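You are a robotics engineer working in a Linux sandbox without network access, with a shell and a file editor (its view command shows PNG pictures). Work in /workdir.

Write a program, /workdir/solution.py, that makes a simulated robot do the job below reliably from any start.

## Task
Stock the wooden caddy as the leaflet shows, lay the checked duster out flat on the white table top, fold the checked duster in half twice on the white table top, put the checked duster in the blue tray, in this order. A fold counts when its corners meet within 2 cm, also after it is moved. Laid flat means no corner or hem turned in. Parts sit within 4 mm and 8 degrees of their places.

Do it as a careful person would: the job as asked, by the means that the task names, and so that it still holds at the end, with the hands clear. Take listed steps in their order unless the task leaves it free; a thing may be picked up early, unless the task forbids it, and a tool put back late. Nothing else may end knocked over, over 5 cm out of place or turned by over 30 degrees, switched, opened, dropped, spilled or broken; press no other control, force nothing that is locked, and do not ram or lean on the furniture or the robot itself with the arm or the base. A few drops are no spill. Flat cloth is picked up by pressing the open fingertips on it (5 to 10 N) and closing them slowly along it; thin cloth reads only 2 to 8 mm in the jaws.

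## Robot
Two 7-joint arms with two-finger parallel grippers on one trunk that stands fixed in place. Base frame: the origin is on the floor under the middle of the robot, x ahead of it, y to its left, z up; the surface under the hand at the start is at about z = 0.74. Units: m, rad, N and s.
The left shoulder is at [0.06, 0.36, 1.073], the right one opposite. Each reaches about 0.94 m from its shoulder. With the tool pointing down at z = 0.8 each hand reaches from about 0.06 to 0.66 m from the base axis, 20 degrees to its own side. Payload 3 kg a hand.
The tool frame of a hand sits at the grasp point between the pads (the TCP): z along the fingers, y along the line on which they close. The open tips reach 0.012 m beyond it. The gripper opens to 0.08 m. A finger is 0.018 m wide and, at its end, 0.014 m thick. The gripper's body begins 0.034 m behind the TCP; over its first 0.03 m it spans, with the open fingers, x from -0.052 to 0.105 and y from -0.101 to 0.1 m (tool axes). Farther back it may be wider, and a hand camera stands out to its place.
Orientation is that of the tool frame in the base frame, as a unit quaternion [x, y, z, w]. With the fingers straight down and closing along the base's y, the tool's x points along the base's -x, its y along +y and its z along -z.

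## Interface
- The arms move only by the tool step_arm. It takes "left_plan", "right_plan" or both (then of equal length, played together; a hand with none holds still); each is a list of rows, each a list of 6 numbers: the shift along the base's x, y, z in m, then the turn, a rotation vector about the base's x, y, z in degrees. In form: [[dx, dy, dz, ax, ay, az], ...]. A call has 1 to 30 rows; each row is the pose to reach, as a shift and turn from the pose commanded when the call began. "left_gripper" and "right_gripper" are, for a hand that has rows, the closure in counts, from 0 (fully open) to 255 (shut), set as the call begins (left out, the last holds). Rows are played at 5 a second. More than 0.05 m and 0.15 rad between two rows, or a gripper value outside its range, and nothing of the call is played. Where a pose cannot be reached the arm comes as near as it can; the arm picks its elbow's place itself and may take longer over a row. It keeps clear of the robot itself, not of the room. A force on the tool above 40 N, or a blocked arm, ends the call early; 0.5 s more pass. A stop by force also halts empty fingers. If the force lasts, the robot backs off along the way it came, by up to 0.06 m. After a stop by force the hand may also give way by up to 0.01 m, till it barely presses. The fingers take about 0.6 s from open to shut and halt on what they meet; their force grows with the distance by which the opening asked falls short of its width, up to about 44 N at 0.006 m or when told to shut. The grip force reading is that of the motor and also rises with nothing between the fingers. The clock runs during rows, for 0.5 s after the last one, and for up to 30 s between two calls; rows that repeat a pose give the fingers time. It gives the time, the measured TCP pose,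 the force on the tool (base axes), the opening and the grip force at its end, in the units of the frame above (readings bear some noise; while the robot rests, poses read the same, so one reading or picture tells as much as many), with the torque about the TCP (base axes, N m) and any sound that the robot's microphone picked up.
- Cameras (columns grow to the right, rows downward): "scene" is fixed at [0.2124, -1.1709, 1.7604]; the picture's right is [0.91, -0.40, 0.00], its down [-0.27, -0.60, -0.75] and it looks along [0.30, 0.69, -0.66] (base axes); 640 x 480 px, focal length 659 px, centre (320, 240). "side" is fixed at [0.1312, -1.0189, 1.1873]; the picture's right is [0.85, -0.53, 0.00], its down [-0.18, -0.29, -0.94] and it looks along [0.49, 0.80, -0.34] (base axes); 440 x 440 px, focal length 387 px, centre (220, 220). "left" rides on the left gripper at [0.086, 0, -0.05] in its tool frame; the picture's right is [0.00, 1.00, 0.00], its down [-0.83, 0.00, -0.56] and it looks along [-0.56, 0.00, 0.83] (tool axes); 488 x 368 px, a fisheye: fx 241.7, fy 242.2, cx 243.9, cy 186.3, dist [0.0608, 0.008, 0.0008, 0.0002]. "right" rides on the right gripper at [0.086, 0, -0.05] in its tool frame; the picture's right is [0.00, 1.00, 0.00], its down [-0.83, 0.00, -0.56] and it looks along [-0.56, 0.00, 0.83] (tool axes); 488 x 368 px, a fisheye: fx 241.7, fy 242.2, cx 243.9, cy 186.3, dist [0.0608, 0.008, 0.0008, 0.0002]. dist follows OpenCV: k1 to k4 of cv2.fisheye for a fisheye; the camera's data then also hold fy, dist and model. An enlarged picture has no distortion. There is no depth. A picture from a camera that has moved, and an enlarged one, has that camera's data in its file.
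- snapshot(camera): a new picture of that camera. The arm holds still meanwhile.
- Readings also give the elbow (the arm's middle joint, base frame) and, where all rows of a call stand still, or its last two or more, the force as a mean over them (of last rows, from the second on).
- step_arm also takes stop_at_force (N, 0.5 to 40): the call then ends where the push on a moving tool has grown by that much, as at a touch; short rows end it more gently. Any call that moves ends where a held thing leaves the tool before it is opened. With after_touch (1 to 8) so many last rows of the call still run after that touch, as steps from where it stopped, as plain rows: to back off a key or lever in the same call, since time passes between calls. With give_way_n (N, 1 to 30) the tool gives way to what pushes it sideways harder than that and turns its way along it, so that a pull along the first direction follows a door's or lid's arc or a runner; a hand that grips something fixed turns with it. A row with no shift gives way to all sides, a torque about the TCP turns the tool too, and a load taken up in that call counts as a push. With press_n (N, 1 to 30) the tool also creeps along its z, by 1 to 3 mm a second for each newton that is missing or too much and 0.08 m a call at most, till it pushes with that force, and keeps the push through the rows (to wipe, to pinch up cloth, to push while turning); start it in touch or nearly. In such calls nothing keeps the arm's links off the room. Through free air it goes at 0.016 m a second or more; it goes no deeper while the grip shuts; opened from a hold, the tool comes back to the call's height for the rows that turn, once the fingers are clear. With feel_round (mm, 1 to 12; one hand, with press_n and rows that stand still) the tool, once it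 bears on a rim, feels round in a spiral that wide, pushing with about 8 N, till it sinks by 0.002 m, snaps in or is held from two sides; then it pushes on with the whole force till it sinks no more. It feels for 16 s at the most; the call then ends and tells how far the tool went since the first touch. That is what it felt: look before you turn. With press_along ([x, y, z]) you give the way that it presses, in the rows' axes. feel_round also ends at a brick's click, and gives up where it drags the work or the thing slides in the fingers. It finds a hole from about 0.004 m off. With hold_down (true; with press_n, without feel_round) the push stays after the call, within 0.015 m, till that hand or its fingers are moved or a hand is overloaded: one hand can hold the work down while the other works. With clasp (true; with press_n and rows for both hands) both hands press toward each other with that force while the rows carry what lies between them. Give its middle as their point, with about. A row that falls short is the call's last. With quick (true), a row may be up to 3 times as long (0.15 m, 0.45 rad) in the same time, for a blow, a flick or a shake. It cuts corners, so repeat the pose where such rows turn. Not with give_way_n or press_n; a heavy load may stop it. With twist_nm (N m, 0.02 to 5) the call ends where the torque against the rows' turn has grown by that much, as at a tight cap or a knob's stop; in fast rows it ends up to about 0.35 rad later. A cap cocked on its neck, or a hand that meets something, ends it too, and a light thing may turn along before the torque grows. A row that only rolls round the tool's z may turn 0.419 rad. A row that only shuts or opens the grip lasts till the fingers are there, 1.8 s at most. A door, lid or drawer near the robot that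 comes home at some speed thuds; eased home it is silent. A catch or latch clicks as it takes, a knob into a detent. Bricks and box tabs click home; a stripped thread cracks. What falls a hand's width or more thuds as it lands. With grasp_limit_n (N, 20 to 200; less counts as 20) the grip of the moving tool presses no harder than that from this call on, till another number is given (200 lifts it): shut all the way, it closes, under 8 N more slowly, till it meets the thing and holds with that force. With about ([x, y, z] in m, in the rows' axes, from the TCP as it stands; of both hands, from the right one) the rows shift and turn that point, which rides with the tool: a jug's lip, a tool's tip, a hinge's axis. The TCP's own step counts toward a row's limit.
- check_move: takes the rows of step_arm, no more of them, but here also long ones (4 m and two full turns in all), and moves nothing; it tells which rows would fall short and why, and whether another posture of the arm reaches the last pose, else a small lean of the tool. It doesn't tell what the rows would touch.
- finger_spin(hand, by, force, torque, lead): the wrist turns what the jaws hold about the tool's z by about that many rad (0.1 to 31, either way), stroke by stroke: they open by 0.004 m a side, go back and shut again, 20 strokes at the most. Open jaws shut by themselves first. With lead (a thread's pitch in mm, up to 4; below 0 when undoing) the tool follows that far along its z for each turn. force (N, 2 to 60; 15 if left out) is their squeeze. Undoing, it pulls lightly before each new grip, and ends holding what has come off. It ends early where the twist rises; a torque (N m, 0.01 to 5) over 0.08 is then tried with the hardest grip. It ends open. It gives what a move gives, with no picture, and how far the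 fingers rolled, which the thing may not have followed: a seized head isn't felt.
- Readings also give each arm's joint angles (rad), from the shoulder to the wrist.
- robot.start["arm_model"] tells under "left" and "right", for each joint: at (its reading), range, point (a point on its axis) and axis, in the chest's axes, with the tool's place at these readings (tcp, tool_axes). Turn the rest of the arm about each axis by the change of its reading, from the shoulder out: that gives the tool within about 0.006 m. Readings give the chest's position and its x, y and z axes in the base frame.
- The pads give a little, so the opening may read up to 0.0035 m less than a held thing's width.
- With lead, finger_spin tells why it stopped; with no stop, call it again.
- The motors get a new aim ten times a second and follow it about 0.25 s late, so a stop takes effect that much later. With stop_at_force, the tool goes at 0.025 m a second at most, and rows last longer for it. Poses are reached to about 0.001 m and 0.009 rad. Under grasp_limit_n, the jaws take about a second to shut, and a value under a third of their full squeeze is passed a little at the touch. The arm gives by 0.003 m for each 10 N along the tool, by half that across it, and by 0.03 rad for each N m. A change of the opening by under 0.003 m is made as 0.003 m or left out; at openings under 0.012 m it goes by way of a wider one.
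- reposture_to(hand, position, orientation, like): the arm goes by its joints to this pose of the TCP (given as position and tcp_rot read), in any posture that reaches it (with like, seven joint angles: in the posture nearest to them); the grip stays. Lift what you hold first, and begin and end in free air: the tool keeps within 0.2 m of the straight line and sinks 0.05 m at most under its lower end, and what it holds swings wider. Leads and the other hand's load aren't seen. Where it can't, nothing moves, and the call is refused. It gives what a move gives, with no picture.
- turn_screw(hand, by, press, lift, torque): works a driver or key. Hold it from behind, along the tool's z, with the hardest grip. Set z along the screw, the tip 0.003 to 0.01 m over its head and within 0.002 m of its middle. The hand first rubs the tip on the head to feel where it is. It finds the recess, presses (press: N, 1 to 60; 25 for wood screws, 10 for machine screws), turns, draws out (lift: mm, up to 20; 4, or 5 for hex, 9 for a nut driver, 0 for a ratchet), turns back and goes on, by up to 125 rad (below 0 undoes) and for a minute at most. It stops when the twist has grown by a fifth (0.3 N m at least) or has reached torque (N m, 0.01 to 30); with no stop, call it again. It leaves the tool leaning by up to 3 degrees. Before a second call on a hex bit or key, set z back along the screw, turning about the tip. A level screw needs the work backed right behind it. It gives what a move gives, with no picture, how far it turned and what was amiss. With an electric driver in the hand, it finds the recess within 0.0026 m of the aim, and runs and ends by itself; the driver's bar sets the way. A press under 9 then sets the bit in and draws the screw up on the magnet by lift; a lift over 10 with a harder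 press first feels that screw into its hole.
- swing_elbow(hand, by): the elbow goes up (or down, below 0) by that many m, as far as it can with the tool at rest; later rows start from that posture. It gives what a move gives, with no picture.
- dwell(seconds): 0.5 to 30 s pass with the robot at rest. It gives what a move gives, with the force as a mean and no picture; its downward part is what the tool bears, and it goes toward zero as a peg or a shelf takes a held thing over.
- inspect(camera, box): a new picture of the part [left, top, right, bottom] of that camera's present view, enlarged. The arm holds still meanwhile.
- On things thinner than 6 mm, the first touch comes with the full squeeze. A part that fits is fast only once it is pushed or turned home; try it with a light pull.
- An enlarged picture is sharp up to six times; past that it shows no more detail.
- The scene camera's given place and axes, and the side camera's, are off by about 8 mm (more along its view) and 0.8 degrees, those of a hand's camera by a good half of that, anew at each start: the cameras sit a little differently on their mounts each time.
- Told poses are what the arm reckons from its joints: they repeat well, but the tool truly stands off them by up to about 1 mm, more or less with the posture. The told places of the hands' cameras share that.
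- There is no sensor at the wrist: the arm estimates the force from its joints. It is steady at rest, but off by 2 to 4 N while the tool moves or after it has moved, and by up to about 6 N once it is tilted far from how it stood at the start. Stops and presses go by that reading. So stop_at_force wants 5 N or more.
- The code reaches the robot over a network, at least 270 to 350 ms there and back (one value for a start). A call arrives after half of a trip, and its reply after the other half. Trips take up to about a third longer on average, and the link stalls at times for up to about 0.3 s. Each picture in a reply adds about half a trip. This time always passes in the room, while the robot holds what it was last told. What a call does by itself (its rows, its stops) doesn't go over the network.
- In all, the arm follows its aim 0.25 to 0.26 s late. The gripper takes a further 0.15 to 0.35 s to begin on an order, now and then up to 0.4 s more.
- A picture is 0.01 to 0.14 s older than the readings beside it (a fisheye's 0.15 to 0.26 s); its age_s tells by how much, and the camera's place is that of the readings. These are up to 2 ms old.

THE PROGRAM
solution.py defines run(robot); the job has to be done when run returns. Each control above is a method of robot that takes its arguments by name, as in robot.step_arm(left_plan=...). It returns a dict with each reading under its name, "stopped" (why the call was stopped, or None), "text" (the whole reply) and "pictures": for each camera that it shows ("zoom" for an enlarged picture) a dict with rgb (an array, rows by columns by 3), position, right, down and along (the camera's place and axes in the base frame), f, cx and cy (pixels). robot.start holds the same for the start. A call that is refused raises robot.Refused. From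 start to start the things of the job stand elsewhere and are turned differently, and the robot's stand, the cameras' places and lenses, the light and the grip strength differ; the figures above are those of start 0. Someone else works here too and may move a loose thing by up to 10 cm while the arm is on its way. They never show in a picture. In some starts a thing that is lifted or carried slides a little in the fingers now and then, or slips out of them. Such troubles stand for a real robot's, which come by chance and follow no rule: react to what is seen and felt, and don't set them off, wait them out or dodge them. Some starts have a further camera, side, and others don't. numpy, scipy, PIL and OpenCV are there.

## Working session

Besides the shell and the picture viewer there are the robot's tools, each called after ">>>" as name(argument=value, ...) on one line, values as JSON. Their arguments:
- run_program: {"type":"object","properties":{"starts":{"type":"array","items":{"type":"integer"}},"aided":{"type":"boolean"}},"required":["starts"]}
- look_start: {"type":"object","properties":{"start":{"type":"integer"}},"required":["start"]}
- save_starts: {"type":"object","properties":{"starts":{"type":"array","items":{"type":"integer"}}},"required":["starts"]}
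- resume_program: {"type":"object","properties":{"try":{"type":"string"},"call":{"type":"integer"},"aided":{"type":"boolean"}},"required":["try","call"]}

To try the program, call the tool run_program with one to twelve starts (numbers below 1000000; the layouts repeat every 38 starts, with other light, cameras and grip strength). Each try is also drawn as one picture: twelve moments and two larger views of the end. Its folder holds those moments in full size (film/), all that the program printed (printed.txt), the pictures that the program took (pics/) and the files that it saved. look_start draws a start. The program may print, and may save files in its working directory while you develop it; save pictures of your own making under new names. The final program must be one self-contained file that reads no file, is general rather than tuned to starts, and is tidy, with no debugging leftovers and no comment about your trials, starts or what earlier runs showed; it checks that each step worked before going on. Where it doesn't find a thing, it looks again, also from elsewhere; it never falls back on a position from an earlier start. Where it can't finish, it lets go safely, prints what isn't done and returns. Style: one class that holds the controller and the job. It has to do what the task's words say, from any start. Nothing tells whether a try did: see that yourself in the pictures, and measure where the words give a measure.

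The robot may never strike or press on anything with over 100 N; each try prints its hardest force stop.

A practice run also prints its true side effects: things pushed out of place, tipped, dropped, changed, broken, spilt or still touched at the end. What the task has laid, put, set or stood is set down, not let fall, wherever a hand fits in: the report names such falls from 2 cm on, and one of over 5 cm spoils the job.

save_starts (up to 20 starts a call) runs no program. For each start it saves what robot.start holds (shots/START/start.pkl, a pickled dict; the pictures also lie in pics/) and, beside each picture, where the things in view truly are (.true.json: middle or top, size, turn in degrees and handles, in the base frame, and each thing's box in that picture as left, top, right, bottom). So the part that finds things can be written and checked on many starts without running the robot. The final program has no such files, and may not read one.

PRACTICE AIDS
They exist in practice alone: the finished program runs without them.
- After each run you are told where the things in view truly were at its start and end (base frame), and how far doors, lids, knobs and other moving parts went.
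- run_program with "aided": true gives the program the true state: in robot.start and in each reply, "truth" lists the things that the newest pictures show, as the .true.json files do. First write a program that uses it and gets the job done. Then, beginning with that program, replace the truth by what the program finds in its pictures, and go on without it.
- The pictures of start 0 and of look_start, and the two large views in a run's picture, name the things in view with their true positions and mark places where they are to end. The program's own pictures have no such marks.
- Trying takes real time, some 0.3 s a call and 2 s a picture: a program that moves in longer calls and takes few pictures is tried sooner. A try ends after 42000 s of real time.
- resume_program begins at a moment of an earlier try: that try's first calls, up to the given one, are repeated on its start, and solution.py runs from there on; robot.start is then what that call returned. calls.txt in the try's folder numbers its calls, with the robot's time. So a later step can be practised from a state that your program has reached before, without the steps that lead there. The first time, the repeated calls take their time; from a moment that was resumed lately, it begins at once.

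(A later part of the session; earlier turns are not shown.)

```bash
cd /workdir && sed -n 245,310p src/b_geometry.py; cat dev/hook.py dev/g0.py dev/g1.py dev/f5.py dev/f7.py; cat tools/build.sh tools/lib.py
```

```text
    """The rows and columns of the border of a mask's largest patch, gaps of a reach (in pixels) closed."""
    borders, _ = cv2.findContours(cv2.morphologyEx(mask, cv2.MORPH_CLOSE, disc(reach)), cv2.RETR_EXTERNAL,
                                  cv2.CHAIN_APPROX_NONE)
    return tuple(max(borders, key=cv2.contourArea, default=np.zeros((0, 1, 2), int))[::-1, 0, ::-1].T)


def evenly(loop, step):
    """Points a step apart along a closed line, slightly smoothed."""
    loop = ndimage.gaussian_filter1d(loop, 1.5, axis=0, mode="wrap")
    loop = np.vstack([loop, loop[:1]])
    run = np.r_[0.0, np.cumsum(length(np.diff(loop, axis=0)))]
    return np.transpose([np.interp(np.arange(0, run[-1], step), run, axis) for axis in loop.T])


def hull_line(outline):
    """The outline with its bays bridged."""
    hull = outline[cv2.convexHull(np.float32(outline), returnPoints=False)[:, 0]]
    return np.vstack([np.linspace(start, end, 1 + int(length(end - start) / 0.002), endpoint=False)
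                      for start, end in zip(hull, np.roll(hull, -1, 0))])


def line_through(points):
    """The middle of points and the way, from the first toward the last, of the line that fits them best."""
    way = np.linalg.svd(points - points.mean(0), full_matrices=False)[2][0]
    return points.mean(0), way * np.sign(way @ (points[-1] - points[0]))


def crossing(first, second):
    """Where two level lines, each a point and a way, meet."""
    return first[0] + first[1] * np.linalg.lstsq(np.c_[first[1], -second[1]], second[0] - first[0], rcond=None)[0][0]


def tips_of(outline):
    """The tips of an outline, as rows of x, y, the yaw that each points to and its angle.

    A tip with square sides is taken to be where they meet, for a cream check there is not in the outline.
    """
    ahead, behind = (unit(np.roll(outline, -reach, 0) - outline) for reach in (25, -25))
    angles, tips = (bearing(behind) - bearing(ahead)) % (2 * np.pi), []
    for k in np.flatnonzero((angles == ndimage.minimum_filter1d(angles, 51, mode="wrap")) & (angles < 2.35)):
        sides = [line_through(outline[(k + way * np.arange(9, 42)) % len(outline)]) for way in (1, -1)]
        corner, cosine = crossing(*sides), sides[0][1] @ sides[1][1]
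        if abs(cosine) < 0.4 and length(corner - outline[k]) < 0.02:
            tips.append([*corner, bearing(-sides[0][1] - sides[1][1]), np.arccos(cosine)])
        else:
            tips.append([*outline[k], bearing(-ahead[k] - behind[k]), angles[k]])
    return np.reshape(tips, (-1, 4))


def hem_marks(view, outline):
    """Along an outline: about 1 on a red hem, -1 on a cream one, and unsteady on a fold.

    The first stripe runs along every hem at the same distance from it.
    """
    ways = ndimage.uniform_filter1d(np.roll(outline, -9, 0) - np.roll(outline, 9, 0), 9, axis=0, mode="wrap")
    places = np.c_[ndimage.uniform_filter1d(outline, 17, axis=0, mode="wrap"), bearing(ways)]
    patch = CHECK * grid(np.arange(-3.5, 4) / 8, np.arange(1, 13) / 12)
    points = at_height(to_base(places[:, None], patch), TABLE_Z + 0.004)
    tones = np.nan_to_num(sample(view, points, redness(view["image"])))
    return (tones * np.cos(2 * np.pi * (patch[:, 1] - HEM_STRIPE) / CHECK)).mean(1) / (0.45 * tones.std() + 1e-6)


def stripes_along(view, start, end):
    """The duster's stripes about a line, as a complex number.

    Its size, up to about 1, tells how well they run along the line, and its angle where a red one lies to the left.
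import sys, time, pickle, traceback
def setup(robot):
    sys.stdout=open('log.txt','w',buffering=1); np.set_printoptions(precision=4,suppress=True,linewidth=200)
    job=Job(robot); job.t0=time.time(); job.ncall=0; job.truth={}
    order=job.order
    def logged(control,**a):
        r=order(control,**a); job.ncall+=1
        for t in r.get('truth') or []:
            o=job.truth.get(t['name']); job.truth[t['name']]=t
            if o and 'centre' in t and 'tape' not in t['name'] and length(np.subtract(o['centre'],t['centre']))>0.012 and max(o['centre'][2],t['centre'][2])<(0.8 if 'leaf' not in t['name'] else 2): print('  MOVED',t['name'],o['centre'],t['centre'],o.get('yaw'),t.get('yaw'),'tilt',t.get('tilt'))
        if r.get('truth'): job.truths=r['truth']
        H=[h for h in HANDS if h+'_plan' in a or a.get('hand')==h]
        print('#%d %.1f/%.0f'%(job.ncall,job.readings['t'],time.time()-job.t0),control[:4],a.get('camera',''),*[f"{h[0]} n{len(a.get(h+'_plan',[]))} p{job.readings[h+'_position']} f{job.readings[h+'_contact_force']} w{job.opening(h)}" for h in H],
              'dq %.2f'%np.abs(job.joints(a['hand'])-a['like']).max() if 'like' in a else '',*[k for k in a if k in('press_n','stop_at_force','feel_round')],r.get('stopped') or '')
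        return r
    job.order=logged
    def note_held(view,held,step):
        c=transform(view['tool']@held,[0,0,step.shape.height/2]); T=[t for t in getattr(job,'truths',[]) if step.shape.name in t['name'] and step.colour in t['name']]
        if T:
            t=min(T,key=lambda t:length(t['centre']-c)); d=(t['centre']-c)@(view['tool']@held)[:3,:3]
            if length(d)>0.003 or t['tilt']>3:
                print('  SLID',d*1000,t['tilt']); job.saved.setdefault('slid',[]).append((view,held,step[0],step[1][0],t))
    def note_trouble(step):
        job.order('snapshot',camera='scene')
        print('  TRUTH',[(t['centre'],t['tilt']) for t in getattr(job,'truths',[]) if step.shape.name in t['name'] and step.colour in t['name']])
    def note_stray(views,step,spot):
        T=[t for t in getattr(job,'truths',[]) if step.shape.name in t['name'] and step.colour in t['name']]
        print('  STRAY TRUTH',[(t['centre'],t['tilt']) for t in T]); job.nstray=getattr(job,'nstray',0)+1
        dump('stray%d'%job.nstray,dict(views=views,step=STOCK.index(step),spot=spot,truth=T,state=state(job),wide=getattr(job,'wide',None)))
    spots=job.stray_spots
    def stray_spots(views,colour): job.wide=views; return spots(views,colour)
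    job.stray_spots=stray_spots
    def note_duster(views,outline):
        job.ndust=getattr(job,'ndust',0)+1; d=job.truth.get('checked duster')
        if d: D=np.array(d['own_corners']); print('  DUSTER',job.ndust,D[:,:2].tolist(),'adj',np.round(length(D-np.roll(D,-1,0))*1000),d['top_z'],d['lies_open'])
        dump('dust%02d'%job.ndust,dict(views=[{k:v for k,v in w.items() if k!='whole'} for w in views],outline=outline,truth=d,state=state(job),call=job.ncall))
    def note_fold(tag,plan):
        if not job.truth: return
        if tag!='start': job.order('inspect',camera='right',box=[174,178,314,318])
        D=np.array(job.truth['checked duster']['own_corners']); l,r=[plan[h]['path'][1][:3,3] if tag=='start' else job.pose(h)[:3,3] for h in HANDS]
        X=np.c_[to_local([*(l+r)[:2]/2,bearing(-leftward((l-r)[:2]))],D),D[:,2]-l[2]]*1000
        if tag=='start':
            job.pairs=sorted([(i,j%4) for i in range(4) for j in(i-1,i+1) if X[i,0]>0>X[j%4,0]],key=lambda p:X[p[0],1]); job.line='  FOLD s%d p%d'%(job.span*1000,job.press)
        job.line+=' | %s '%tag[0]+' '.join('%d,%d'%(length(X[j,::2])-length(X[i,::2]),X[j,1]-X[i,1]) for i,j in job.pairs)+(' w%d,%d'%tuple(round(1000*job.opening(h)) for h in HANDS) if tag=='pinch' else '')
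        if tag=='end': print(job.line,'max %d'%(1000*spread(D)))
    job.note_fold=note_fold; job.span,job.press=0.07,10; job.rounds=10
    job.note_duster=note_duster; job.note_hang=job.note_action=lambda:None
    job.note_stray=note_stray; job.note_held=note_held; job.note_trouble=note_trouble
    return job
def pack(x):
    if isinstance(x,dict): return {k:(v.astype(np.float16) if k in('image','whole') else pack(v)) for k,v in x.items()}
    if isinstance(x,(list,tuple)): return [pack(v) for v in x]
    return x
def dump(name,x): pickle.dump(pack(x),open(name+'.pkl','wb'))
def state(j):
    d={k:getattr(j,k,None) for k in ('table','tray','leaflet','caddy','heap','duster','home','mount','gains','rest','arms')}
    d['loose']=[(p.colour,p.shape.name,p.spot,p.axis) for p in j.loose]; d['seated']=[STOCK.index(p) for p in j.seated]; return d
def restore(j,d):
    SH={s.name:s for s in (SPOOL,POT,ROLL)}
    for k,v in d.items(): setattr(j,k,v)
    j.loose=[Part(c,SH[n],np.array(s),np.array(a)) for c,n,s,a in d['loose']]; j.seated=[STOCK[i] for i in d['seated']]
def resume(robot):
    import base64
    st=robot.start
    if 'left_position' not in st: st=dict(st,**robot.dwell(seconds=0.5))
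    S=pickle.loads(base64.b64decode(STATES)); key=min(S,key=lambda k:np.abs(np.r_[st['left_position'],st['right_position']]-k).sum())
    Job.arm_model=lambda s,h:S[key]['arms'][h]
    class R:
        start=st
        def __getattr__(s,k): return getattr(robot,k)
    job=setup(R()); restore(job,S[key]); return job
def duster(job,cam='scene'):
    job.order('snapshot',camera=cam); d=job.truth['checked duster']; print('   duster',d['own_corners'],d['top_z'],d['lies_open']); return np.array(d['own_corners'])
def spread(C): return length(C[:,None]-C).max()
def layers(job,yaw,tag):
    job.order('snapshot',camera='scene'); d=job.truth['checked duster']; D=np.array(d['own_corners']); R=np.c_[to_local([*D.mean(0)[:2],yaw],D),D[:,2]-D[:,2].mean()]
    print('  L',tag,np.round(R*1000).astype(int).tolist(),'adj',np.round(length(D-np.roll(D,-1,0))*1000),'max %.0f'%(1000*spread(D)),d['top_z'],d['lies_open']); return D
def watch(job,zoom=None):
    order=job.order
    def watched(control,**a):
        r=order(control,**a)
        if control=='step_arm':
            l,q=job.pose('left')[:3,3],job.pose('right')[:3,3]
            if zoom:
                for h in HANDS: order('inspect',camera=h,box=zoom)
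            else: order('snapshot',camera='scene')
            d=job.truth['checked duster']; D=np.array(d['own_corners'])
            print('  W%d'%job.ncall,np.round(np.c_[to_local([*(l+q)[:2]/2,bearing(-leftward((l-q)[:2]))],D),D[:,2]-l[2]]*1000).astype(int).tolist(),d['top_z'],'z%.3f'%l[2],[job.opening(h) for h in HANDS])
        return r
    job.order=watched
def shot(job,size=0.25,cams=('scene',)):
    c=np.mean([job.pose(h)[:3,3] for h in HANDS if job.pose(h)[2,3]<1.0 or job.opening(h)<0.02] or [at_height(job.duster,0.8)],0)-[0,0,0.05]
    for cam in cams:
        if cam not in job.saved: job.saved[cam]=job.look(cam)
        v=job.saved[cam]; half=size*v['focal'][0]/length(c-v['frame'][:3,3])
        Job.order(job,'inspect',camera=cam,box=np.round(np.clip(project(v,c)+[[-half],[half]],0,v['image'].shape[1::-1])).astype(int).ravel().tolist())
def film(job,size=0.22,cams=('scene',)):
    order=job.order
    def filmed(control,**a):
        r=order(control,**a)
        if control=='step_arm': shot(job,size,cams)
        return r
    job.order=filmed
def TC(job): return np.array(job.truth['checked duster']['own_corners'])
def ACW(job):
    D=TC(job)[:,:2]; return D if leftward(D[1]-D[0])@(D[2]-D[1])>0 else D[::-1]
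def close(job,p,yaw,h=0.2,slant=0.8,r=0.1):
    v=job.look_at(np.array(p[:2]),h,slant=slant,yaw=yaw)
    if v is not None: job.enlarge(v,at_height(p[:2],TABLE_Z),r)
def quad(job,half=(0.157,0.1035)):
    C=corners_of(job.see_duster(),np.array(half)); L=to_local(job.table,C); return np.roll(C,-np.argmin(L[:,0]-L[:,1]),0)   # near left, near right, far right, far left
def peek(job,F,tag,hands=HANDS,box=(154,140,334,320)):
    for h in hands: job.order('inspect',camera=h,box=list(box))
    D=TC(job); X=np.c_[to_local(F,D),D[:,2]-TABLE_Z]*1000
    print('  P',tag,np.round(X).astype(int).tolist(),'max %.0f'%(1000*spread(D)),*['%s %s w%.1f'%(h[0],np.round(np.r_[to_local(F,job.pose(h)[:3,3]),job.pose(h)[2,3]-PINCH_Z]*1000),job.opening(h)*1000) for h in HANDS])
def carry_fold(job,C,d=0.031,span=0.048,ins=(0.014,0.03),press=8,lean=0.0,apex=0.85):
    # frame F: origin at the near right corner, x toward the near left corner
    L=length(C[0]-C[1]); W=length(C[1]-C[2]); F=np.array([*C[1],bearing(C[0]-C[1])]); plans=[]
    prof=np.array([(d,0.007),(d+0.005,0.02),(L/2-0.02,apex*(L/2-d)),(L-0.13,0.07),(L-0.08,0.02)])
    T=[np.c_[to_base(F,np.c_[prof[:,0],[-v]*len(prof)]),[F[2]+np.pi/2]*len(prof),PINCH_Z+prof[:,1]] for v in (ins[0],W-ins[1])]
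    plan=job.cheapest([job.plan_pinches(dict(zip(HANDS,T[::w])),span) for w in (1,-1)])
    job.come_down(plan,span); peek(job,F,'down'); job.bear_down(plan,press,0.0); job.ease_off(plan,press); peek(job,F,'pinched')
    job.follow(plan,2,4,0.015); peek(job,F,'apex')
    job.follow(plan,4,6,0.015); peek(job,F,'over')
    return plan,F
def lip(j,depth,along,z,tilt,flip,w):
    P=tool_pose([0,0,0],j.table[2]+flip*np.pi/2,tilt*heading(j.table[2])); up=P[:3,1]*np.sign(P[:2,1]@heading(j.table[2]))
    return rigid(P[:3,:3],at_height(to_base(j.table,[depth-TABLE_HALF[0],along]),TABLE_Z+z)-0.012*P[:3,2]+w/2*up)
def EDGE(job): return np.array([*to_base(job.table,[-TABLE_HALF[0],0]),job.table[2]])
def swivel(job,C,along,over=0.02,press=8,turn=1):
    c=C.mean(0); yaw=bearing(C[3]+C[2]-C[1]-C[0]); L=length(C[0]+C[3]-C[1]-C[2])/2
    goal=to_base(EDGE(job),[L/2-over,along]); t=np.linspace(0,1,9)[:,None]
    rows=np.c_[c+(goal-c)*t+0.055*abs(turn)*np.sin(np.pi*t)**0.6*heading(job.table[2]),yaw+(job.table[2]+turn*np.pi/2-yaw)*t,[PINCH_Z+0.008]*9]
    plan=job.plan_pinches(tracks_of({h:np.array([0,SIDE[h]*(L/2-0.05),np.pi/2]) for h in HANDS},rows),0.08,pressed=range(9))
    job.come_down(plan,0.08); push={"press_n": press, "press_along": [0, 0, -1]}; job.nudge(dict.fromkeys(plan,(0,0)),settle=4,**push)
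    job.move({h:[shifted(p,job.aim[h][2,3]-p[2,3]) for p in w['path'][2:-1]] for h,w in plan.items()},0.012,**push)
    job.ease_off(plan,press); job.withdraw(plan)
def hem_fold(job,C,tilt=0.55,w=0.06,ins=(0.014,0.022),back=-0.3,held=0.02,L=0.314,zend=0.012):
    E=EDGE(job); X=to_local(E,C); P={}
    for h,near,far,i in (('left',X[0],X[3],-ins[1]),('right',X[1],X[2],ins[0])):
        a,b,D=near[1]+i,far[1]+i,far[0]-held
        rows=[(-0.035,a,0.05,tilt,w),(-0.035,a,-0.024,tilt,w),(-0.004,a,-0.024,tilt,w),(-0.004,a,0.002,tilt,w),(-0.003,a,0.002,tilt,0),
              (0.012,a,0.025,tilt,0),(D/2,(a+b)/2,0.42*D,0,0),(D-0.03,b,0.04,back,0),(D,b,zend,back,0)]
        P[h]=[(0,[lip(job,*r[:4],f,r[4]) for r in rows]) for f in (1,-1)]
    plan=job.cheapest([job.plan(P,w,0.003)]); print({h:p['index'] for h,p in plan.items()},X)
    job.take_up(plan); job.follow(plan,0,3,0.012,opening=w); peek(job,E,'under'); job.follow(plan,3,4,0.008); peek(job,E,'hooked')
    for s in np.linspace(0,1,5)[1:]:
        job.move({h:[rigid(p['path'][3][:3,:3],(1-s)*p['path'][3][:3,3]+s*p['path'][4][:3,3])] for h,p in plan.items()},0.004,opening=w*(1-s),grasp_limit_n=200)
    peek(job,E,'shut'); job.follow(plan,5,7,0.015); peek(job,E,'apex'); job.follow(plan,7,9,0.012); peek(job,E,'over')
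    job.set_jaws(plan,0.02); peek(job,E,'open'); job.nudge(dict.fromkeys(plan,(*(0.02*heading(E[2])),0.006))); job.withdraw(plan); peek(job,E,'free')
def edge_fold(job,C,tilt=0.6,w=0.07,span=0.048,inset=0.03,air=0.5,held=0.016,along=-0.1,off=0.0):
    E=EDGE(job); X=to_local(E,C); M=(X[0]+X[1])/2+[0,off]; O=(X[2]+X[3])/2; way=unit(M-O); O=O+inset*way; gapw=O[0]+0.001
    hold=to_base(E,[(O[0]+0.0)/2,(M[1]+O[1])/2,E[2]+np.pi/2]); end=to_base(E,[0.157+EDGE_GAP,along,E[2]]); hang=0.157
    rows=job.lay_track(hold,end,hang,'in',(hang,0.012,0.012)); P={'left':[],'right':[]}
    for f in (1,-1):
        pre=[lip(job,d,M[1],z,tilt,f,o) for d,z,o in ((-0.035,0.06,w),(-0.035,-0.022,w),(-0.008,-0.022,w),(-0.003,0.002,w),(-0.002,0.002,0))]
        first=lip(job,0,M[1],0,air,f,0); rel=np.linalg.inv(upright(at_height(hold,PINCH_Z-0.002),hold[2]))@first
        P['left'].append((0,pre+[upright(r[[0,1,3]],r[2])@rel for r in rows]))
        first=tool_pose(at_height(to_base(E,O),PINCH_Z),E[2]+(f<0)*np.pi); rel=np.linalg.inv(upright(at_height(hold,PINCH_Z),hold[2]))@first
        P['right'].append((0,[shifted(first,u) for u in (0.08,0.03,0.03,0.03,0.007)]+[upright(r[[0,1,3]],r[2])@rel for r in rows]))
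    plan=job.cheapest([job.plan(P,w,0.003)]); print({h:p['index'] for h,p in plan.items()},X.tolist()); Lp={'left':plan['left']}; p=plan['left']['path']
    job.take_up(plan); job.follow(plan,0,2,0.02,opening=w); job.follow(plan,2,3,0.01); peek(job,E,'under',['left']); job.follow(plan,3,4,0.008); peek(job,E,'hooked',['left'])
    for s in np.linspace(0,1,5)[1:]:
        job.move({'left':[rigid(p[3][:3,:3],(1-s)*p[3][:3,3]+s*p[4][:3,3])]},0.004,opening=w*(1-s),grasp_limit_n=200)
    peek(job,E,'shut',['left'])
    job.follow({'right':plan['right']},4,5,0.012,opening=span); job.bear_down(['right'],8,0.0); job.ease_off(['right'],8); peek(job,E,'pinched')
    job.follow(plan,5,9,0.02,settle=4); peek(job,E,'hang'); shot(job,0.18)
    job.follow(plan,9,None,0.015); peek(job,E,'laid')
    job.set_jaws(plan,0.024); peek(job,E,'open')
    job.nudge({'left':(*(0.02*leftward(heading(E[2]))),0.02),'right':(0,0,0.006)}); job.nudge({'left':(0,0,0.01),'right':0.05*heading(E[2])}); job.withdraw(plan); peek(job,E,'free',['left'])
def lip2(j,depth,along,z,tilt,flip,w,lean):
    P=tool_pose([0,0,0],j.table[2]+flip*np.pi/2,to_base([0,0,j.table[2]],[tilt,lean])); up=P[:3,1]*np.sign(P[:2,1]@heading(j.table[2]))
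    return rigid(P[:3,:3],at_height(to_base(j.table,[depth-TABLE_HALF[0],along]),TABLE_Z+z)-0.012*P[:3,2]+w/2*up)
def hem_take(job,C,tilt=0.25,w=0.08,low=-0.014,ins=(0.016,0.016),held=0.016):
    E=EDGE(job); X=to_local(E,C); P={}
    for h,near,far,i in (('left',X[0],X[3],-ins[1]),('right',X[1],X[2],ins[0])):
        a,b,D=near[1]+i,far[1]+i,far[0]-held; t=min(tilt,0.3)
        rows=[(-0.03,a,0.05,tilt,w),(-0.03,a,low,tilt,w),(-0.008,a,low,tilt,w),(-0.002,a,low+0.005,tilt,w),(-0.002,a,0.002,tilt,w),(0.01,a,0.003,t,w),(0.01,a,0.004,t,0),
              (0.025,a,0.035,t,0),(D/2,(a+b)/2,0.42*D,0,0),(D-0.03,b,0.04,0,0),(D,b,0.012,0,0)]
        P[h]=[(ln,[lip2(job,*r[:4],f,r[4],-SIDE[h]*ln) for r in rows]) for f in (1,-1) for ln in (0,0.2,0.4)]
    plan=job.cheapest([job.plan(P,w,0.0,swings=(0,-.5,.5,-1,1,-1.4,1.4))]); print({h:(p['index'],p['posture']) for h,p in plan.items()},X.round(3).tolist())
    job.take_up(plan); job.follow(plan,0,2,0.015,opening=w); job.follow(plan,2,3,0.008); peek(job,E,'under'); job.follow(plan,3,5,0.004); peek(job,E,'hooked'); job.follow(plan,5,6,0.004); peek(job,E,'pushed')
    for s in np.linspace(0,1,6)[1:]:
        job.move({h:[rigid(p['path'][5][:3,:3],(1-s)*p['path'][5][:3,3]+s*p['path'][6][:3,3])] for h,p in plan.items()},0.004,opening=w*(1-s),grasp_limit_n=200)
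    job.follow(plan,7,8,0.01); peek(job,E,'lifted'); return plan
def run(robot):
    job=resume(robot); job.loose=[p for p in job.loose if p.spot[1]<0.25]
    job.note_fold=lambda t,p:peek(job,EDGE(job),t,HANDS if t in('shut','over') else ['right'],(144,130,344,330))
    try:
        job.fold(DUSTER_HALF,-0.003); job.fold(DUSTER_HALF[::-1]/[1,2])
        C=job.see_sheet(DUSTER_HALF/2); P=np.array([*C.mean(0),bearing(C[0]-C[1])]); job.shove(P,P+[-0.08,0,3.1],DUSTER_HALF/2); peek(job,EDGE(job),'turned',['right'])
        job.see_folded(DUSTER_HALF/2)
    except Exception: traceback.print_exc(file=sys.stdout)
class Enough(BaseException): pass
def run(robot):
    job=setup(robot); note=job.note_duster; job.rounds=20; job.press=8; job.line=''
    def counted(*a):
        note(*a)
        if job.ndust>=24: job.drag_tray=lambda g:None; raise Enough
    job.note_duster=counted
    try:
        job.stock_caddy(); print('STAGE stocked',job.ncall); dump('stocked',state(job))
        job.tidy_duster()
        for h in HANDS: job.park(h)
    except Enough: pass
    except Exception: traceback.print_exc(file=sys.stdout)
    dump('state',state(job))
def variant(job,C,v):
    ins={0:(0.015,0.034),1:(0.02,0.007),2:(0.02,0.016),3:(0.015,0.034),4:(0.015,0.034)}[v]; keep=job.note_fold
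    if v==3:
        def plan_fold(corners,half,opening,insets,goal):
            near,far=sorted(corners.reshape(2,2,2).mean(1),key=heading(job.table[2]).dot); u=unit(far-near); p=stripe_border(job.duster_view,(near+far)/2,u)
            grips=[(np.array([*p,bearing(w*leftward(u)),PINCH_Z+0.007]),{h:np.array([0,0,np.pi/2])},{'in':0.0}) for w in(1,-1) for h in HANDS]
            return job.plan_lay(grips,2*half[1],2*half[0],opening,(2*half[1],0.012,0.012),goal)[1:]
        job.plan_fold=plan_fold; job.note_fold=lambda t,p:t=='hang' and shot(job)
    if v==4:
        def pinch(plan,opening,press):
            job.come_down(plan,opening); job.bear_down(plan,press,0.016); job.ease_off(plan,press); job.set_jaws(plan,0.0,grasp_limit_n=200); job.check_hold(plan)
        job.pinch=pinch
    try: job.fold(C,DUSTER_HALF/2,FULL_OPEN,ins)
    except RuntimeError as e: print('Trouble',e); job.put_down()
    finally:
        job.note_fold=keep; job.__dict__.pop('pinch',0); job.__dict__.pop('plan_fold',0)
    print('  RESULT',v,job.ndust,'%.0f'%(1000*spread(TC(job))),job.line if v!=3 else '')
def run(robot):
    job=setup(robot); job.rounds=12; job.press=8; job.line=''; job.holds_middle=lambda *a:True; note=job.note_duster
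    def timed(*a):
        note(*a)
        if time.time()-job.t0>4200: raise KeyboardInterrupt
    job.note_duster=timed
    v=int(robot.start['pictures']['scene']['rgb'].sum())%5
    try:
        job.get_bearings(); job.heap=[]
        job.see_tray(); job.home=job.tray; job.drag_tray(job.on_table([-0.15], [-0.54], [0.0])[0])
        while time.time()-job.t0<3500:
            C=job.lay_flat()
            try: C=job.fold(C, DUSTER_HALF[::-1] / [1, 2], FOLD_SPAN, (0.02, 0.02))
            except RuntimeError as e: print('Trouble',e); job.put_down(); continue
            variant(job,C,v); v=(v+1)%5
    except BaseException: traceback.print_exc(file=sys.stdout)
    dump('state',state(job))
#!/bin/bash
cd /workdir; cat src/[a-y]_*.py "$@" > solution.py; python3 -c "import ast;ast.parse(open('solution.py').read())"
import sys,glob,types,pickle,time; sys.path.insert(0,'/workdir/tools')
import numpy as np, cv2
import truth as TR
from mont import grid as montage, L
np.set_printoptions(precision=4,suppress=True,linewidth=170)
exec(''.join(open(f).read() for f in sorted(glob.glob('/workdir/src/[a-y]_*.py'))))
def job(s):
    return Job(types.SimpleNamespace(start=TR.load(s)))
def start_views(j): return [j.view_of(p,c) for c,p in j.robot.start['pictures'].items()]
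def u8(im): return np.nan_to_num(im).clip(0,255).astype(np.uint8)
def topshow(im): return np.ascontiguousarray(u8(im).swapaxes(0,1)[::-1,::-1])
def unpack(x):
    if isinstance(x,dict): return {k:(v.astype(np.float32) if k in('image','whole') else unpack(v)) for k,v in x.items()}
    if isinstance(x,(list,tuple)): return [unpack(v) for v in x]
    return x
def undump(p): return unpack(pickle.load(open(p,'rb')))
class Fake:
    """kinematic stand-in for the robot"""
    class Refused(Exception): pass
    def __init__(s,n): s.start=TR.load(n); s.job=None; s.n=0
    def put(s,h,q):
        T=s.job.flange(h,q[None])[0]; return {h+'_position':T[:3,3],h+'_tcp_rot':Rotation.from_matrix(T[:3,:3]).as_quat(),h+'_joint angles':q,'stopped':None,'text':''}
    def reposture_to(s,hand,like,**k): s.n+=1; return s.put(hand,np.array(like))
    def snapshot(s,camera): return {'pictures':{camera:s.start['pictures'][camera]}}
    def step_arm(s,**a):
        r={}
        for h in HANDS:
            if h+'_plan' in a:
                q=s.job.joints(h)[None]; T=s.job.aim[h]
                for row in a[h+'_plan']:
                    q,ok=s.job.solve(h,q,rigid(Rotation.from_rotvec(row[3:],degrees=True).as_matrix()@T[:3,:3],T[:3,3]+row[:3])[None],3)
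                r.update(s.put(h,q[0]))
                if h+'_gripper' in a: r[h+'_gripper_width']=max(0.003,0.08*(1-a[h+'_gripper']/255))
        return r
def fake(n):
    r=Fake(n); r.job=Job(r); return r.job

def recal(j,S,more=()):
    for h in HANDS:
        V,c=S[h]; j.mount[h]=np.eye(4)
        for v in V: j.remount(v)
        j.fit_mount(h,V,j.track_features(V,c))
    for v in [*S['survey'],*more]: j.remount(v)

def truth_job(s):
    j=fake(s); T=TR.things(s); V=start_views(j)
    def pl(n):
        t=TR.get(T,n); return np.array([*t.get('centre',t.get('top'))[:2],np.radians(t['yaw']+90)])
    j.table=pl('white table top'); j.tray=pl('tray'); j.find_leaflet(V)
    for h in HANDS: j.park(h)
    j.caddy=pl('wooden caddy')
    for t in T:
        for sh in (SPOOL,POT,ROLL):
            if sh.name in t['name']: j.loose.append(Part(t['name'].split()[0],sh,at_height(t['centre'],TABLE_Z)))
    j.T=T
    return j
exec(open('/workdir/dev/hook.py').read())
def pic_view(j,f):
    import json
    p=json.load(open(f[:-4]+'.json')); p['rgb']=L(f); cam=f.split('_')[-1][:-4]
    if cam in HANDS:
        told=rigid(np.transpose([p[a] for a in ('right','down','along')]),p['position']); s=j.robot.start; q=s['pictures'][cam]
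        t0=rigid(np.transpose([q[a] for a in ('right','down','along')]),q['position']); T=told@np.linalg.inv(t0)@rigid(Rotation.from_quat(s[cam+'_tcp_rot']).as_matrix(),s[cam+'_position'])
        j.readings[cam+'_position']=T[:3,3]; j.readings[cam+'_tcp_rot']=Rotation.from_matrix(T[:3,:3]).as_quat()
        j.readings[cam+'_joint angles']=j.trace(cam,T[None,None],np.zeros(1))[0][0,0]; j.readings[OTHER[cam]+'_joint angles']=j.rest[OTHER[cam]]
    return j.view_of(p,cam)
def run_job(r,name='state'):
    j=fake(int(r.split('start')[-1])%38); d=pickle.load(open(r+'/%s.pkl'%name,'rb')); restore(j,d.get('state',d)); return j
```

```bash
cd /workdir && ls runs/091_start148; grep -n -i "force\b.*stop\|stopped\|above 40\|N on the" runs/091_start148/log.txt | head -20; cat tools/spikes.py; cat runs/091_start148/printed.txt | cut -c1-200 | head -60
```

```text
calls.txt
dust01.pkl
dust02.pkl
dust03.pkl
dust04.pkl
dust05.pkl
dust06.pkl
dust07.pkl
film
film.png
log.txt
pics
printed.txt
solution.py
28:#20 371.9/50 step  l n5 p[0.3873, 0.0705, 0.754] f[0.3, -0.9, 1.3] w0.08 r n5 p[0.4312, -0.1382, 0.7533] f[-0.8, -2.6, 4.1] w0.0797  press_n stopped in row 5 (right hand): the force on the tool passed its limit at 64 N (the readings are from after the stop); the commanded pose is now the measured one
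import sys,re,glob,numpy as np
rows=[]
for f in sorted(sum((glob.glob(a+'/log.txt') for a in sys.argv[1:]),[])):
    for l in open(f):
        if not l.startswith('#') or ' step ' not in l or 'press_n' not in l: continue
        H=re.findall(r'([lr]) n(\d+) p(\[.*?\]) f(\[.*?\]) w(\S+)',l)
        m=re.search(r'\((l|r)\w+ hand\): the force on the tool passed its limit at (\d+)',l)
        for h,n,p,fo,w in H:
            p=np.array(eval(p)); d=np.hypot(*(p[:2]-[0.06,0.36 if h=='l' else -0.36]))
            if p[2]<0.77: rows.append((h,d,int(m[2]) if m and m[1]==h else 0,len(H),f.split('/')[1].replace('_start','s')+l.split()[0],p[2]))
for h in 'lr':
  for n in (1,2):
    for lo,hi in ((0,.3),(.3,.33),(.33,.36),(.36,.4),(.4,.45),(.45,.5),(.5,.6),(.6,1)):
        R=[r for r in rows if r[0]==h and lo<=r[1]<hi and r[3]==n]
        if R: print(h,n,lo,len(R),[(r[2],r[4],float(r[5])) for r in R if r[2]][:9])
```

```bash
cd /workdir && sed -n 1,140p runs/091_start148/log.txt | cut -c1-210
```

```text
#1 327.2/1 repo  r n0 p[0.5658, -0.0479, 1.1427] f[-0.6, -1.1, -0.8] w0.0198 dq 0.01 
#2 327.2/2 snap right  
#3 327.2/3 insp right  
  DUSTER 1 [[0.364, 0.115], [0.672, 0.182], [0.757, -0.221], [0.452, -0.281]] adj [315. 412. 311. 406.] 0.75 1.0
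  edge 0.001853708648812507 0.00484512491751854 1.0
  overhangs [-347.1278  -28.2221]
#4 331.3/5 repo  l n0 p[0.53, 0.1042, 0.8423] f[1.4, 0.7, 1.3] w0.0203 dq 0.02 
#5 334.4/6 repo  r n0 p[0.5983, -0.2016, 0.8428] f[2.4, 0.2, 1.3] w0.0198 dq 0.02 
#6 337.2/8 step  l n6 p[0.5298, 0.1046, 0.763] f[2.6, -0.7, 0.9] w0.08 r n6 p[0.5991, -0.2013, 0.7634] f[1.4, 0.2, 1.4] w0.0797  
#7 339.0/10 step  l n5 p[0.5298, 0.1047, 0.7549] f[0.7, 0.0, 7.3] w0.08 r n5 p[0.5989, -0.2014, 0.7549] f[1.6, -0.7, 3.7] w0.0797  press_n 
  MOVED checked duster [0.562, -0.051, 0.741] [0.616, 0.004, 0.741] None None tilt None
#8 345.8/26 step  l n30 p[0.4566, 0.0026, 0.7551] f[2.9, 1.1, 9.5] w0.08 r n30 p[0.77, 0.0101, 0.7546] f[0.1, -0.9, 7.9] w0.0797  press_n 
  MOVED checked duster [0.616, 0.004, 0.741] [0.565, 0.0, 0.741] None None tilt None
#9 348.2/31 step  l n8 p[0.4079, -0.0331, 0.7549] f[2.0, 2.7, 9.6] w0.08 r n8 p[0.7148, 0.0362, 0.7547] f[1.6, 1.0, 7.3] w0.0797  press_n 
#10 349.6/34 step  l n3 p[0.4067, -0.0327, 0.7612] f[0.1, 0.2, 0.5] w0.08 r n3 p[0.7134, 0.0348, 0.759] f[1.1, 0.2, 0.0] w0.0797  
#11 351.5/35 step  l n5 p[0.3818, -0.0387, 0.841] f[1.9, -1.3, 0.9] w0.08 r n5 p[0.7379, 0.0406, 0.8395] f[0.4, 0.0, 0.9] w0.0797  
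#12 354.4/37 repo  r n0 p[0.6581, -0.3702, 1.0239] f[1.9, 0.9, 2.3] w0.0797 dq 0.02 
#13 357.1/38 repo  r n0 p[0.3322, -0.5467, 1.0401] f[1.2, -0.6, 0.2] w0.0797 dq 0.00 
#14 360.4/40 repo  l n0 p[0.5648, 0.0023, 1.1428] f[1.2, -0.2, -0.5] w0.08 dq 0.00 
#15 360.4/40 snap left  
#16 360.4/41 insp left  
  DUSTER 2 [[0.396, -0.198], [0.332, 0.111], [0.733, 0.193], [0.795, -0.108]] adj [316. 409. 307. 409.] 0.75 1.0
  edge -0.0008484846571967888 0.0005956061404910062 1.0
  overhangs [ 7.0453 11.1016]
#17 364.9/44 repo  l n0 p[0.3865, 0.0712, 0.8431] f[1.3, -0.9, 0.1] w0.08 dq 0.06 
#18 367.7/45 repo  r n0 p[0.4307, -0.138, 0.843] f[1.0, -0.7, 1.2] w0.0797 dq 0.01 
#19 369.7/46 step  l n6 p[0.3867, 0.0712, 0.7628] f[0.2, 0.0, 0.4] w0.08 r n6 p[0.431, -0.138, 0.7626] f[0.6, -0.7, 0.0] w0.0797  
#20 371.9/50 step  l n5 p[0.3873, 0.0705, 0.754] f[0.3, -0.9, 1.3] w0.08 r n5 p[0.4312, -0.1382, 0.7533] f[-0.8, -2.6, 4.1] w0.0797  press_n stopped in row 5 (right hand): the force on the tool passed its limit
#21 373.3/53 step  l n3 p[0.385, 0.0707, 0.7536] f[0.4, -0.1, 8.4] w0.08 r n3 p[0.4315, -0.1371, 0.7534] f[-2.4, -2.6, 10.5] w0.0798  press_n 
#22 374.6/56 step  l n3 p[0.3843, 0.0718, 0.7596] f[0.9, -0.3, 0.3] w0.08 r n3 p[0.4313, -0.1372, 0.7606] f[0.3, -0.2, 0.4] w0.0797  
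#23 376.7/57 step  l n5 p[0.3787, 0.096, 0.8401] f[1.0, -2.0, -1.1] w0.08 r n5 p[0.4366, -0.1614, 0.8405] f[0.7, -0.9, 2.1] w0.0797  
#24 379.7/59 repo  r n0 p[0.3317, -0.5464, 1.0398] f[1.0, 0.0, 2.2] w0.0797 dq 0.02 
#25 382.7/60 repo  l n0 p[0.5635, 0.0017, 1.1425] f[0.5, -0.7, -0.7] w0.08 dq 0.04 
#26 382.7/61 snap left  
#27 382.7/62 insp left  
  DUSTER 3 [[0.397, -0.197], [0.33, 0.11], [0.732, 0.194], [0.794, -0.108]] adj [314. 411. 308. 407.] 0.75 1.0
  edge -0.00024127911770708502 0.00024123589678259894 1.0
  overhangs [9.0553 9.8107]
#28 387.4/64 repo  l n0 p[0.3457, 0.0952, 0.8096] f[0.5, -1.2, 1.2] w0.08 dq 0.04 
#29 390.9/66 repo  r n0 p[0.4065, -0.175, 0.81] f[0.5, 1.1, -0.7] w0.0797 dq 0.03 
#30 390.9/67 insp right  
  P start [[-6, -247, 1], [-5, 68, 1], [406, 62, 10], [401, -246, 9]] max 515 l [ 8. 50. 56.] w80.0 r [   8. -227.   56.] w79.7
#31 393.3/68 step  l n6 p[0.3464, 0.0954, 0.7461] f[1.3, 0.8, 0.7] w0.08 r n6 p[0.4068, -0.1747, 0.7466] f[-0.4, 0.4, 1.9] w0.0797  
#32 396.5/74 step  l n12 p[0.3725, 0.1015, 0.7651] f[2.8, -0.9, 0.2] w0.08 r n12 p[0.4331, -0.1692, 0.7646] f[0.7, -0.2, -1.5] w0.0797  
#33 397.9/77 step  l n3 p[0.3668, 0.1001, 0.7637] f[2.2, -0.4, -0.2] w0.06 r n3 p[0.4274, -0.1707, 0.7638] f[0.2, 0.5, -0.4] w0.0597  
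#34 399.3/80 step  l n3 p[0.3603, 0.0987, 0.7613] f[1.4, 0.1, -0.4] w0.04 r n3 p[0.4205, -0.1728, 0.7617] f[0.6, -1.3, 1.4] w0.0397  
#35 400.7/83 step  l n3 p[0.3535, 0.0973, 0.7602] f[1.5, -0.3, 0.4] w0.02 r n3 p[0.4139, -0.1738, 0.7598] f[1.8, 0.0, 0.2] w0.0197  
#36 402.1/86 step  l n3 p[0.3471, 0.0956, 0.7579] f[0.6, -0.4, 0.2] w0.0019 r n3 p[0.4072, -0.1749, 0.7576] f[1.4, -0.2, -0.4] w0.0018  
#37 402.1/87 insp left  
#38 402.1/88 insp right  
  P shut [[9, -245, 19], [8, 64, 21], [406, 62, 10], [401, -245, 9]] max 502 l [ 9. 50.  4.] w1.9 r [   9. -227.    4.] w1.8
  MOVED checked duster [0.563, 0.001, 0.741] [0.634, 0.016, 0.77] None None tilt None
#39 409.8/108 step  l n30 p[0.59, 0.1462, 0.8906] f[-0.6, -2.3, -0.6] w0.0019 r n30 p[0.6476, -0.1251, 0.889] f[1.0, -1.2, 0.2] w0.0018  
  MOVED checked duster [0.634, 0.016, 0.77] [0.671, 0.025, 0.743] None None tilt None
#40 413.8/121 step  l n16 p[0.7224, 0.1743, 0.7642] f[1.0, -0.7, -0.2] w0.0019 r n16 p[0.779, -0.0976, 0.7645] f[-0.2, -1.3, -0.2] w0.0018  
#41 413.8/122 insp left  
#42 413.8/123 insp right  
  P over [[387, -251, 26], [392, 58, 27], [414, 64, 5], [403, -246, 9]] max 317 l [392.  45.  10.] w1.9 r [ 388. -233.   10.] w1.8
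#43 416.0/127 step  l n1 p[0.7223, 0.1742, 0.7639] f[0.7, -0.1, -0.4] w0.0299 r n1 p[0.7788, -0.0976, 0.7641] f[-0.6, -1.0, -0.6] w0.0298  
#44 417.6/130 step  l n4 p[0.7565, 0.182, 0.7648] f[0.3, -0.9, -0.5] w0.0299 r n4 p[0.8127, -0.0899, 0.7646] f[0.2, -0.4, -0.9] w0.0298  
#45 419.6/131 step  l n5 p[0.7512, 0.2057, 0.8447] f[1.3, -1.4, -0.2] w0.0299 r n5 p[0.8182, -0.1144, 0.8454] f[1.4, 0.0, 1.0] w0.0298  
#46 419.6/132 insp right  
  P end [[400, -252, 9], [414, 60, 6], [414, 64, 6], [404, -247, 8]] max 317 l [427.  69.  91.] w29.9 r [ 423. -258.   91.] w29.8
#47 422.9/134 repo  r n0 p[0.6602, -0.442, 1.0364] f[0.1, 0.5, 1.2] w0.0298 dq 0.02 
#48 425.2/135 repo  r n0 p[0.3321, -0.5465, 1.0405] f[2.9, -0.4, 1.9] w0.0298 dq 0.02 
#49 428.6/136 repo  l n0 p[0.6634, 0.0229, 1.1424] f[1.1, -1.3, 0.2] w0.0299 dq 0.02 
#50 428.6/137 snap left  
#51 428.6/138 insp left  
  DUSTER 4 [[0.795, -0.114], [0.74, 0.194], [0.739, 0.198], [0.797, -0.108]] adj [313.   4. 311.   6.] 0.751 0.51
  edge 0.0 0.0 0.0
  overhangs [-415.8748 -209.0337]
#52 433.8/140 repo  l n0 p[0.6478, 0.1337, 0.8431] f[2.4, -0.9, 0.1] w0.0299 dq 0.02 
#53 437.1/142 repo  r n0 p[0.6874, -0.076, 0.8432] f[1.8, -1.5, -0.1] w0.0298 dq 0.01 
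#54 439.9/143 step  l n6 p[0.6483, 0.134, 0.7629] f[0.8, -0.5, 0.7] w0.08 r n6 p[0.6876, -0.0764, 0.7625] f[1.8, -0.1, 0.4] w0.0796  
#55 441.7/147 step  l n5 p[0.6484, 0.1338, 0.7558] f[-0.6, 0.5, 6.3] w0.08 r n5 p[0.6884, -0.0762, 0.7553] f[0.9, -1.6, 8.8] w0.0796  press_n 
  MOVED checked duster [0.671, 0.025, 0.742] [0.527, -0.005, 0.742] None None tilt None
#56 448.5/165 step  l n30 p[0.4182, -0.0282, 0.7557] f[3.4, 0.3, 10.4] w0.08 r n30 p[0.6275, 0.0118, 0.7552] f[1.3, 0.8, 6.8] w0.0796  press_n 
#57 449.9/168 step  l n3 p[0.4068, -0.0342, 0.7556] f[3.1, -0.3, 7.3] w0.0799 r n3 p[0.6166, 0.0126, 0.7554] f[2.8, 0.0, 8.6] w0.0796  press_n 
#58 451.3/171 step  l n3 p[0.4051, -0.0343, 0.7614] f[1.8, -0.7, 0.1] w0.08 r n3 p[0.6146, 0.0118, 0.7597] f[1.1, 0.5, 0.0] w0.0796  
#59 453.1/172 step  l n5 p[0.3814, -0.039, 0.8416] f[2.1, -0.6, 0.3] w0.08 r n5 p[0.6385, 0.0171, 0.8395] f[3.3, -0.5, -1.8] w0.0796  
#60 456.2/173 repo  r n0 p[0.5989, -0.3607, 1.0117] f[1.6, 1.2, 0.1] w0.0796 dq 0.05 
#61 459.0/174 repo  r n0 p[0.3328, -0.5463, 1.0399] f[0.7, 0.2, 0.2] w0.0796 dq 0.01 
#62 462.2/176 repo  l n0 p[0.5153, -0.0099, 1.1427] f[0.8, -0.9, -0.3] w0.08 dq 0.00 
#63 462.2/177 snap left  
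#64 462.2/177 insp left  
  DUSTER 5 [[0.65, 0.121], [0.343, 0.056], [0.339, 0.055], [0.644, 0.123]] adj [314.   4. 313.   6.] 0.751 0.51
  edge 0.00013224908447527964 0.0005425995080614865 1.0
  overhangs [10.8429  9.3204]
#65 466.8/180 repo  l n0 p[0.3586, 0.0427, 0.8098] f[0.3, 0.9, -0.1] w0.08 dq 0.03 
#66 469.9/181 repo  r n0 p[0.3951, -0.1208, 0.8098] f[0.0, -0.9, -0.3] w0.0796 dq 0.21 
#67 469.9/182 insp right  
  P start [[310, 9, 9], [-4, 12, 6], [-8, 12, 5], [305, 12, 8]] max 318 l [ 8. -5. 56.] w80.0 r [   8. -172.   56.] w79.6
#68 472.4/183 step  l n6 p[0.3585, 0.0425, 0.7463] f[-0.2, 0.9, -0.2] w0.08 r n6 p[0.3947, -0.121, 0.7467] f[0.6, 0.6, -0.3] w0.0796  
#69 475.6/191 step  l n12 p[0.3846, 0.0477, 0.765] f[0.6, -0.9, -0.9] w0.08 r n12 p[0.4206, -0.1147, 0.7654] f[0.7, 0.0, -0.6] w0.0796  
#70 476.9/194 step  l n3 p[0.3788, 0.0468, 0.7633] f[0.5, 0.1, -0.8] w0.06 r n3 p[0.4152, -0.1161, 0.7636] f[1.2, -0.5, -0.3] w0.0596  
#71 478.4/197 step  l n3 p[0.3719, 0.0455, 0.7618] f[0.6, -0.6, -0.6] w0.04 r n3 p[0.4087, -0.1173, 0.762] f[0.7, 0.5, -0.2] w0.0396  
#72 479.7/200 step  l n3 p[0.3655, 0.0436, 0.7597] f[0.6, -0.2, 0.5] w0.02 r n3 p[0.4025, -0.1195, 0.7594] f[1.1, -1.6, 0.7] w0.0196  
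#73 481.1/203 step  l n3 p[0.3601, 0.0418, 0.7595] f[0.6, -0.3, 2.3] w0.0031 r n3 p[0.396, -0.1203, 0.7582] f[0.5, -1.7, 0.9] w0.0027  
#74 481.1/204 insp left  
#75 481.1/206 insp right  
  P shut [[309, 10, 9], [10, 8, 23], [9, 9, 22], [305, 12, 8]] max 301 l [10. -5.  5.] w3.1 r [   9. -171.    4.] w2.7
  MOVED checked duster [0.516, -0.007, 0.743] [0.589, 0.009, 0.751] None None tilt None
#76 488.8/229 step  l n30 p[0.5997, 0.0972, 0.8011] f[1.8, 0.1, -0.3] w0.0026 r n30 p[0.6369, -0.0666, 0.8014] f[0.6, -0.5, -0.4] w0.0026  
  MOVED checked duster [0.589, 0.009, 0.751] [0.607, 0.012, 0.745] None None tilt None
#77 490.6/235 step  l n5 p[0.6379, 0.1037, 0.7666] f[-0.7, -1.2, 6.4] w0.0027 r n5 p[0.6756, -0.058, 0.7671] f[-1.5, -0.6, 5.7] w0.0028  
#78 490.6/236 insp left  
#79 490.6/237 insp right  
  P over [[322, 7, 4], [294, 8, 29], [294, 9, 29], [317, 10, 1]] max 38 l [294.  -6.  13.] w2.7 r [ 296. -172.   13.] w2.8
#80 493.9/244 step  l n1 p[0.6382, 0.1035, 0.7675] f[0.8, -0.1, 1.8] w0.0296 r n1 p[0.6758, -0.058, 0.7683] f[1.3, -0.8, 1.4] w0.0296  
#81 495.5/248 step  l n4 p[0.6714, 0.1128, 0.7646] f[0.7, 0.9, -0.1] w0.0296 r n4 p[0.7082, -0.0505, 0.7642] f[-0.1, -1.1, 0.1] w0.0296  
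#82 497.5/252 step  l n5 p[0.6657, 0.1365, 0.8449] f[2.4, -0.3, -0.1] w0.0296 r n5 p[0.7147, -0.0746, 0.8451] f[0.5, -0.8, -0.3] w0.0296  
#83 497.5/252 insp right  
  P end [[324, 10, 4], [324, 11, 6], [315, 13, 7], [318, 12, 3]] max 10 l [329.  20.  91.] w29.6 r [ 330. -197.   91.] w29.6
#84 501.4/254 repo  r n0 p[0.3323, -0.5461, 1.0399] f[0.0, -0.9, 0.0] w0.0296 dq 0.01 
#85 504.6/256 repo  l n0 p[0.5914, 0.0071, 1.1423] f[-0.2, -1.8, 0.5] w0.0296 dq 0.00 
#86 504.6/256 snap left  
#87 504.6/257 insp left  
  DUSTER 6 [[0.663, 0.125], [0.663, 0.126], [0.654, 0.126], [0.657, 0.126]] adj [2. 9. 5. 6.] 0.764 0.27
  edge 0.0 2.7755575615628914e-17 0.0
#88 509.4/259 repo  l n0 p[0.3321, 0.5461, 1.0397] f[0.9, 0.3, -0.2] w0.0296 dq 0.02 
#89 511.5/261 repo  r n0 p[0.5779, -0.361, 1.0049] f[0.9, 0.0, -1.1] w0.0296 dq 0.05 
#90 514.3/262 repo  r n0 p[0.6105, 0.0107, 0.8434] f[1.7, -0.2, -0.5] w0.0296 dq 0.01 
#91 517.9/264 step  r n6 p[0.6105, 0.0116, 0.7627] f[0.8, 0.1, -0.1] w0.0799  
#92 519.7/268 step  r n5 p[0.6118, 0.0125, 0.7553] f[-2.0, -2.8, 9.9] w0.0799  press_n 
  MOVED checked duster [0.612, 0.014, 0.744] [0.553, 0.016, 0.744] None None tilt None
#93 526.5/292 step  r n30 p[0.5544, 0.0168, 0.7553] f[2.6, 0.4, 7.6] w0.0797  press_n 
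  MOVED checked duster [0.553, 0.016, 0.744] [0.53, 0.011, 0.744] None None tilt None
#94 528.1/297 step  r n4 p[0.5305, 0.0115, 0.7554] f[2.7, 0.3, 7.5] w0.0797  press_n 
#95 529.5/300 step  r n3 p[0.5287, 0.0106, 0.7602] f[1.1, 0.6, -0.3] w0.0799  
#96 531.1/301 step  r n4 p[0.5278, 0.01, 0.8403] f[1.0, -0.4, 0.6] w0.0799  
#97 531.1/302 insp right  
  P turned [[89, -167, 4], [89, -169, 6], [98, -171, 7], [93, -171, 3]] max 10 l [ 93. 493. 286.] w29.6 r [166. -73.  86.] w79.9
#98 535.7/304 repo  r n0 p[0.3324, -0.546, 1.0396] f[0.1, -0.3, 0.0] w0.0799 dq 0.01 
#99 538.7/306 repo  l n0 p[0.5334, 0.0118, 1.1425] f[0.0, -1.2, 0.3] w0.0296 dq 0.04 
#100 538.7/307 snap left  
#101 538.7/307 insp left  
  DUSTER 7 [[0.473, -0.099], [0.473, -0.101], [0.482, -0.101], [0.478, -0.102]] adj [3. 9. 6. 6.] 0.764 0.26
  excess [ 0.1644  7.274   5.0212 -0.7796]
```

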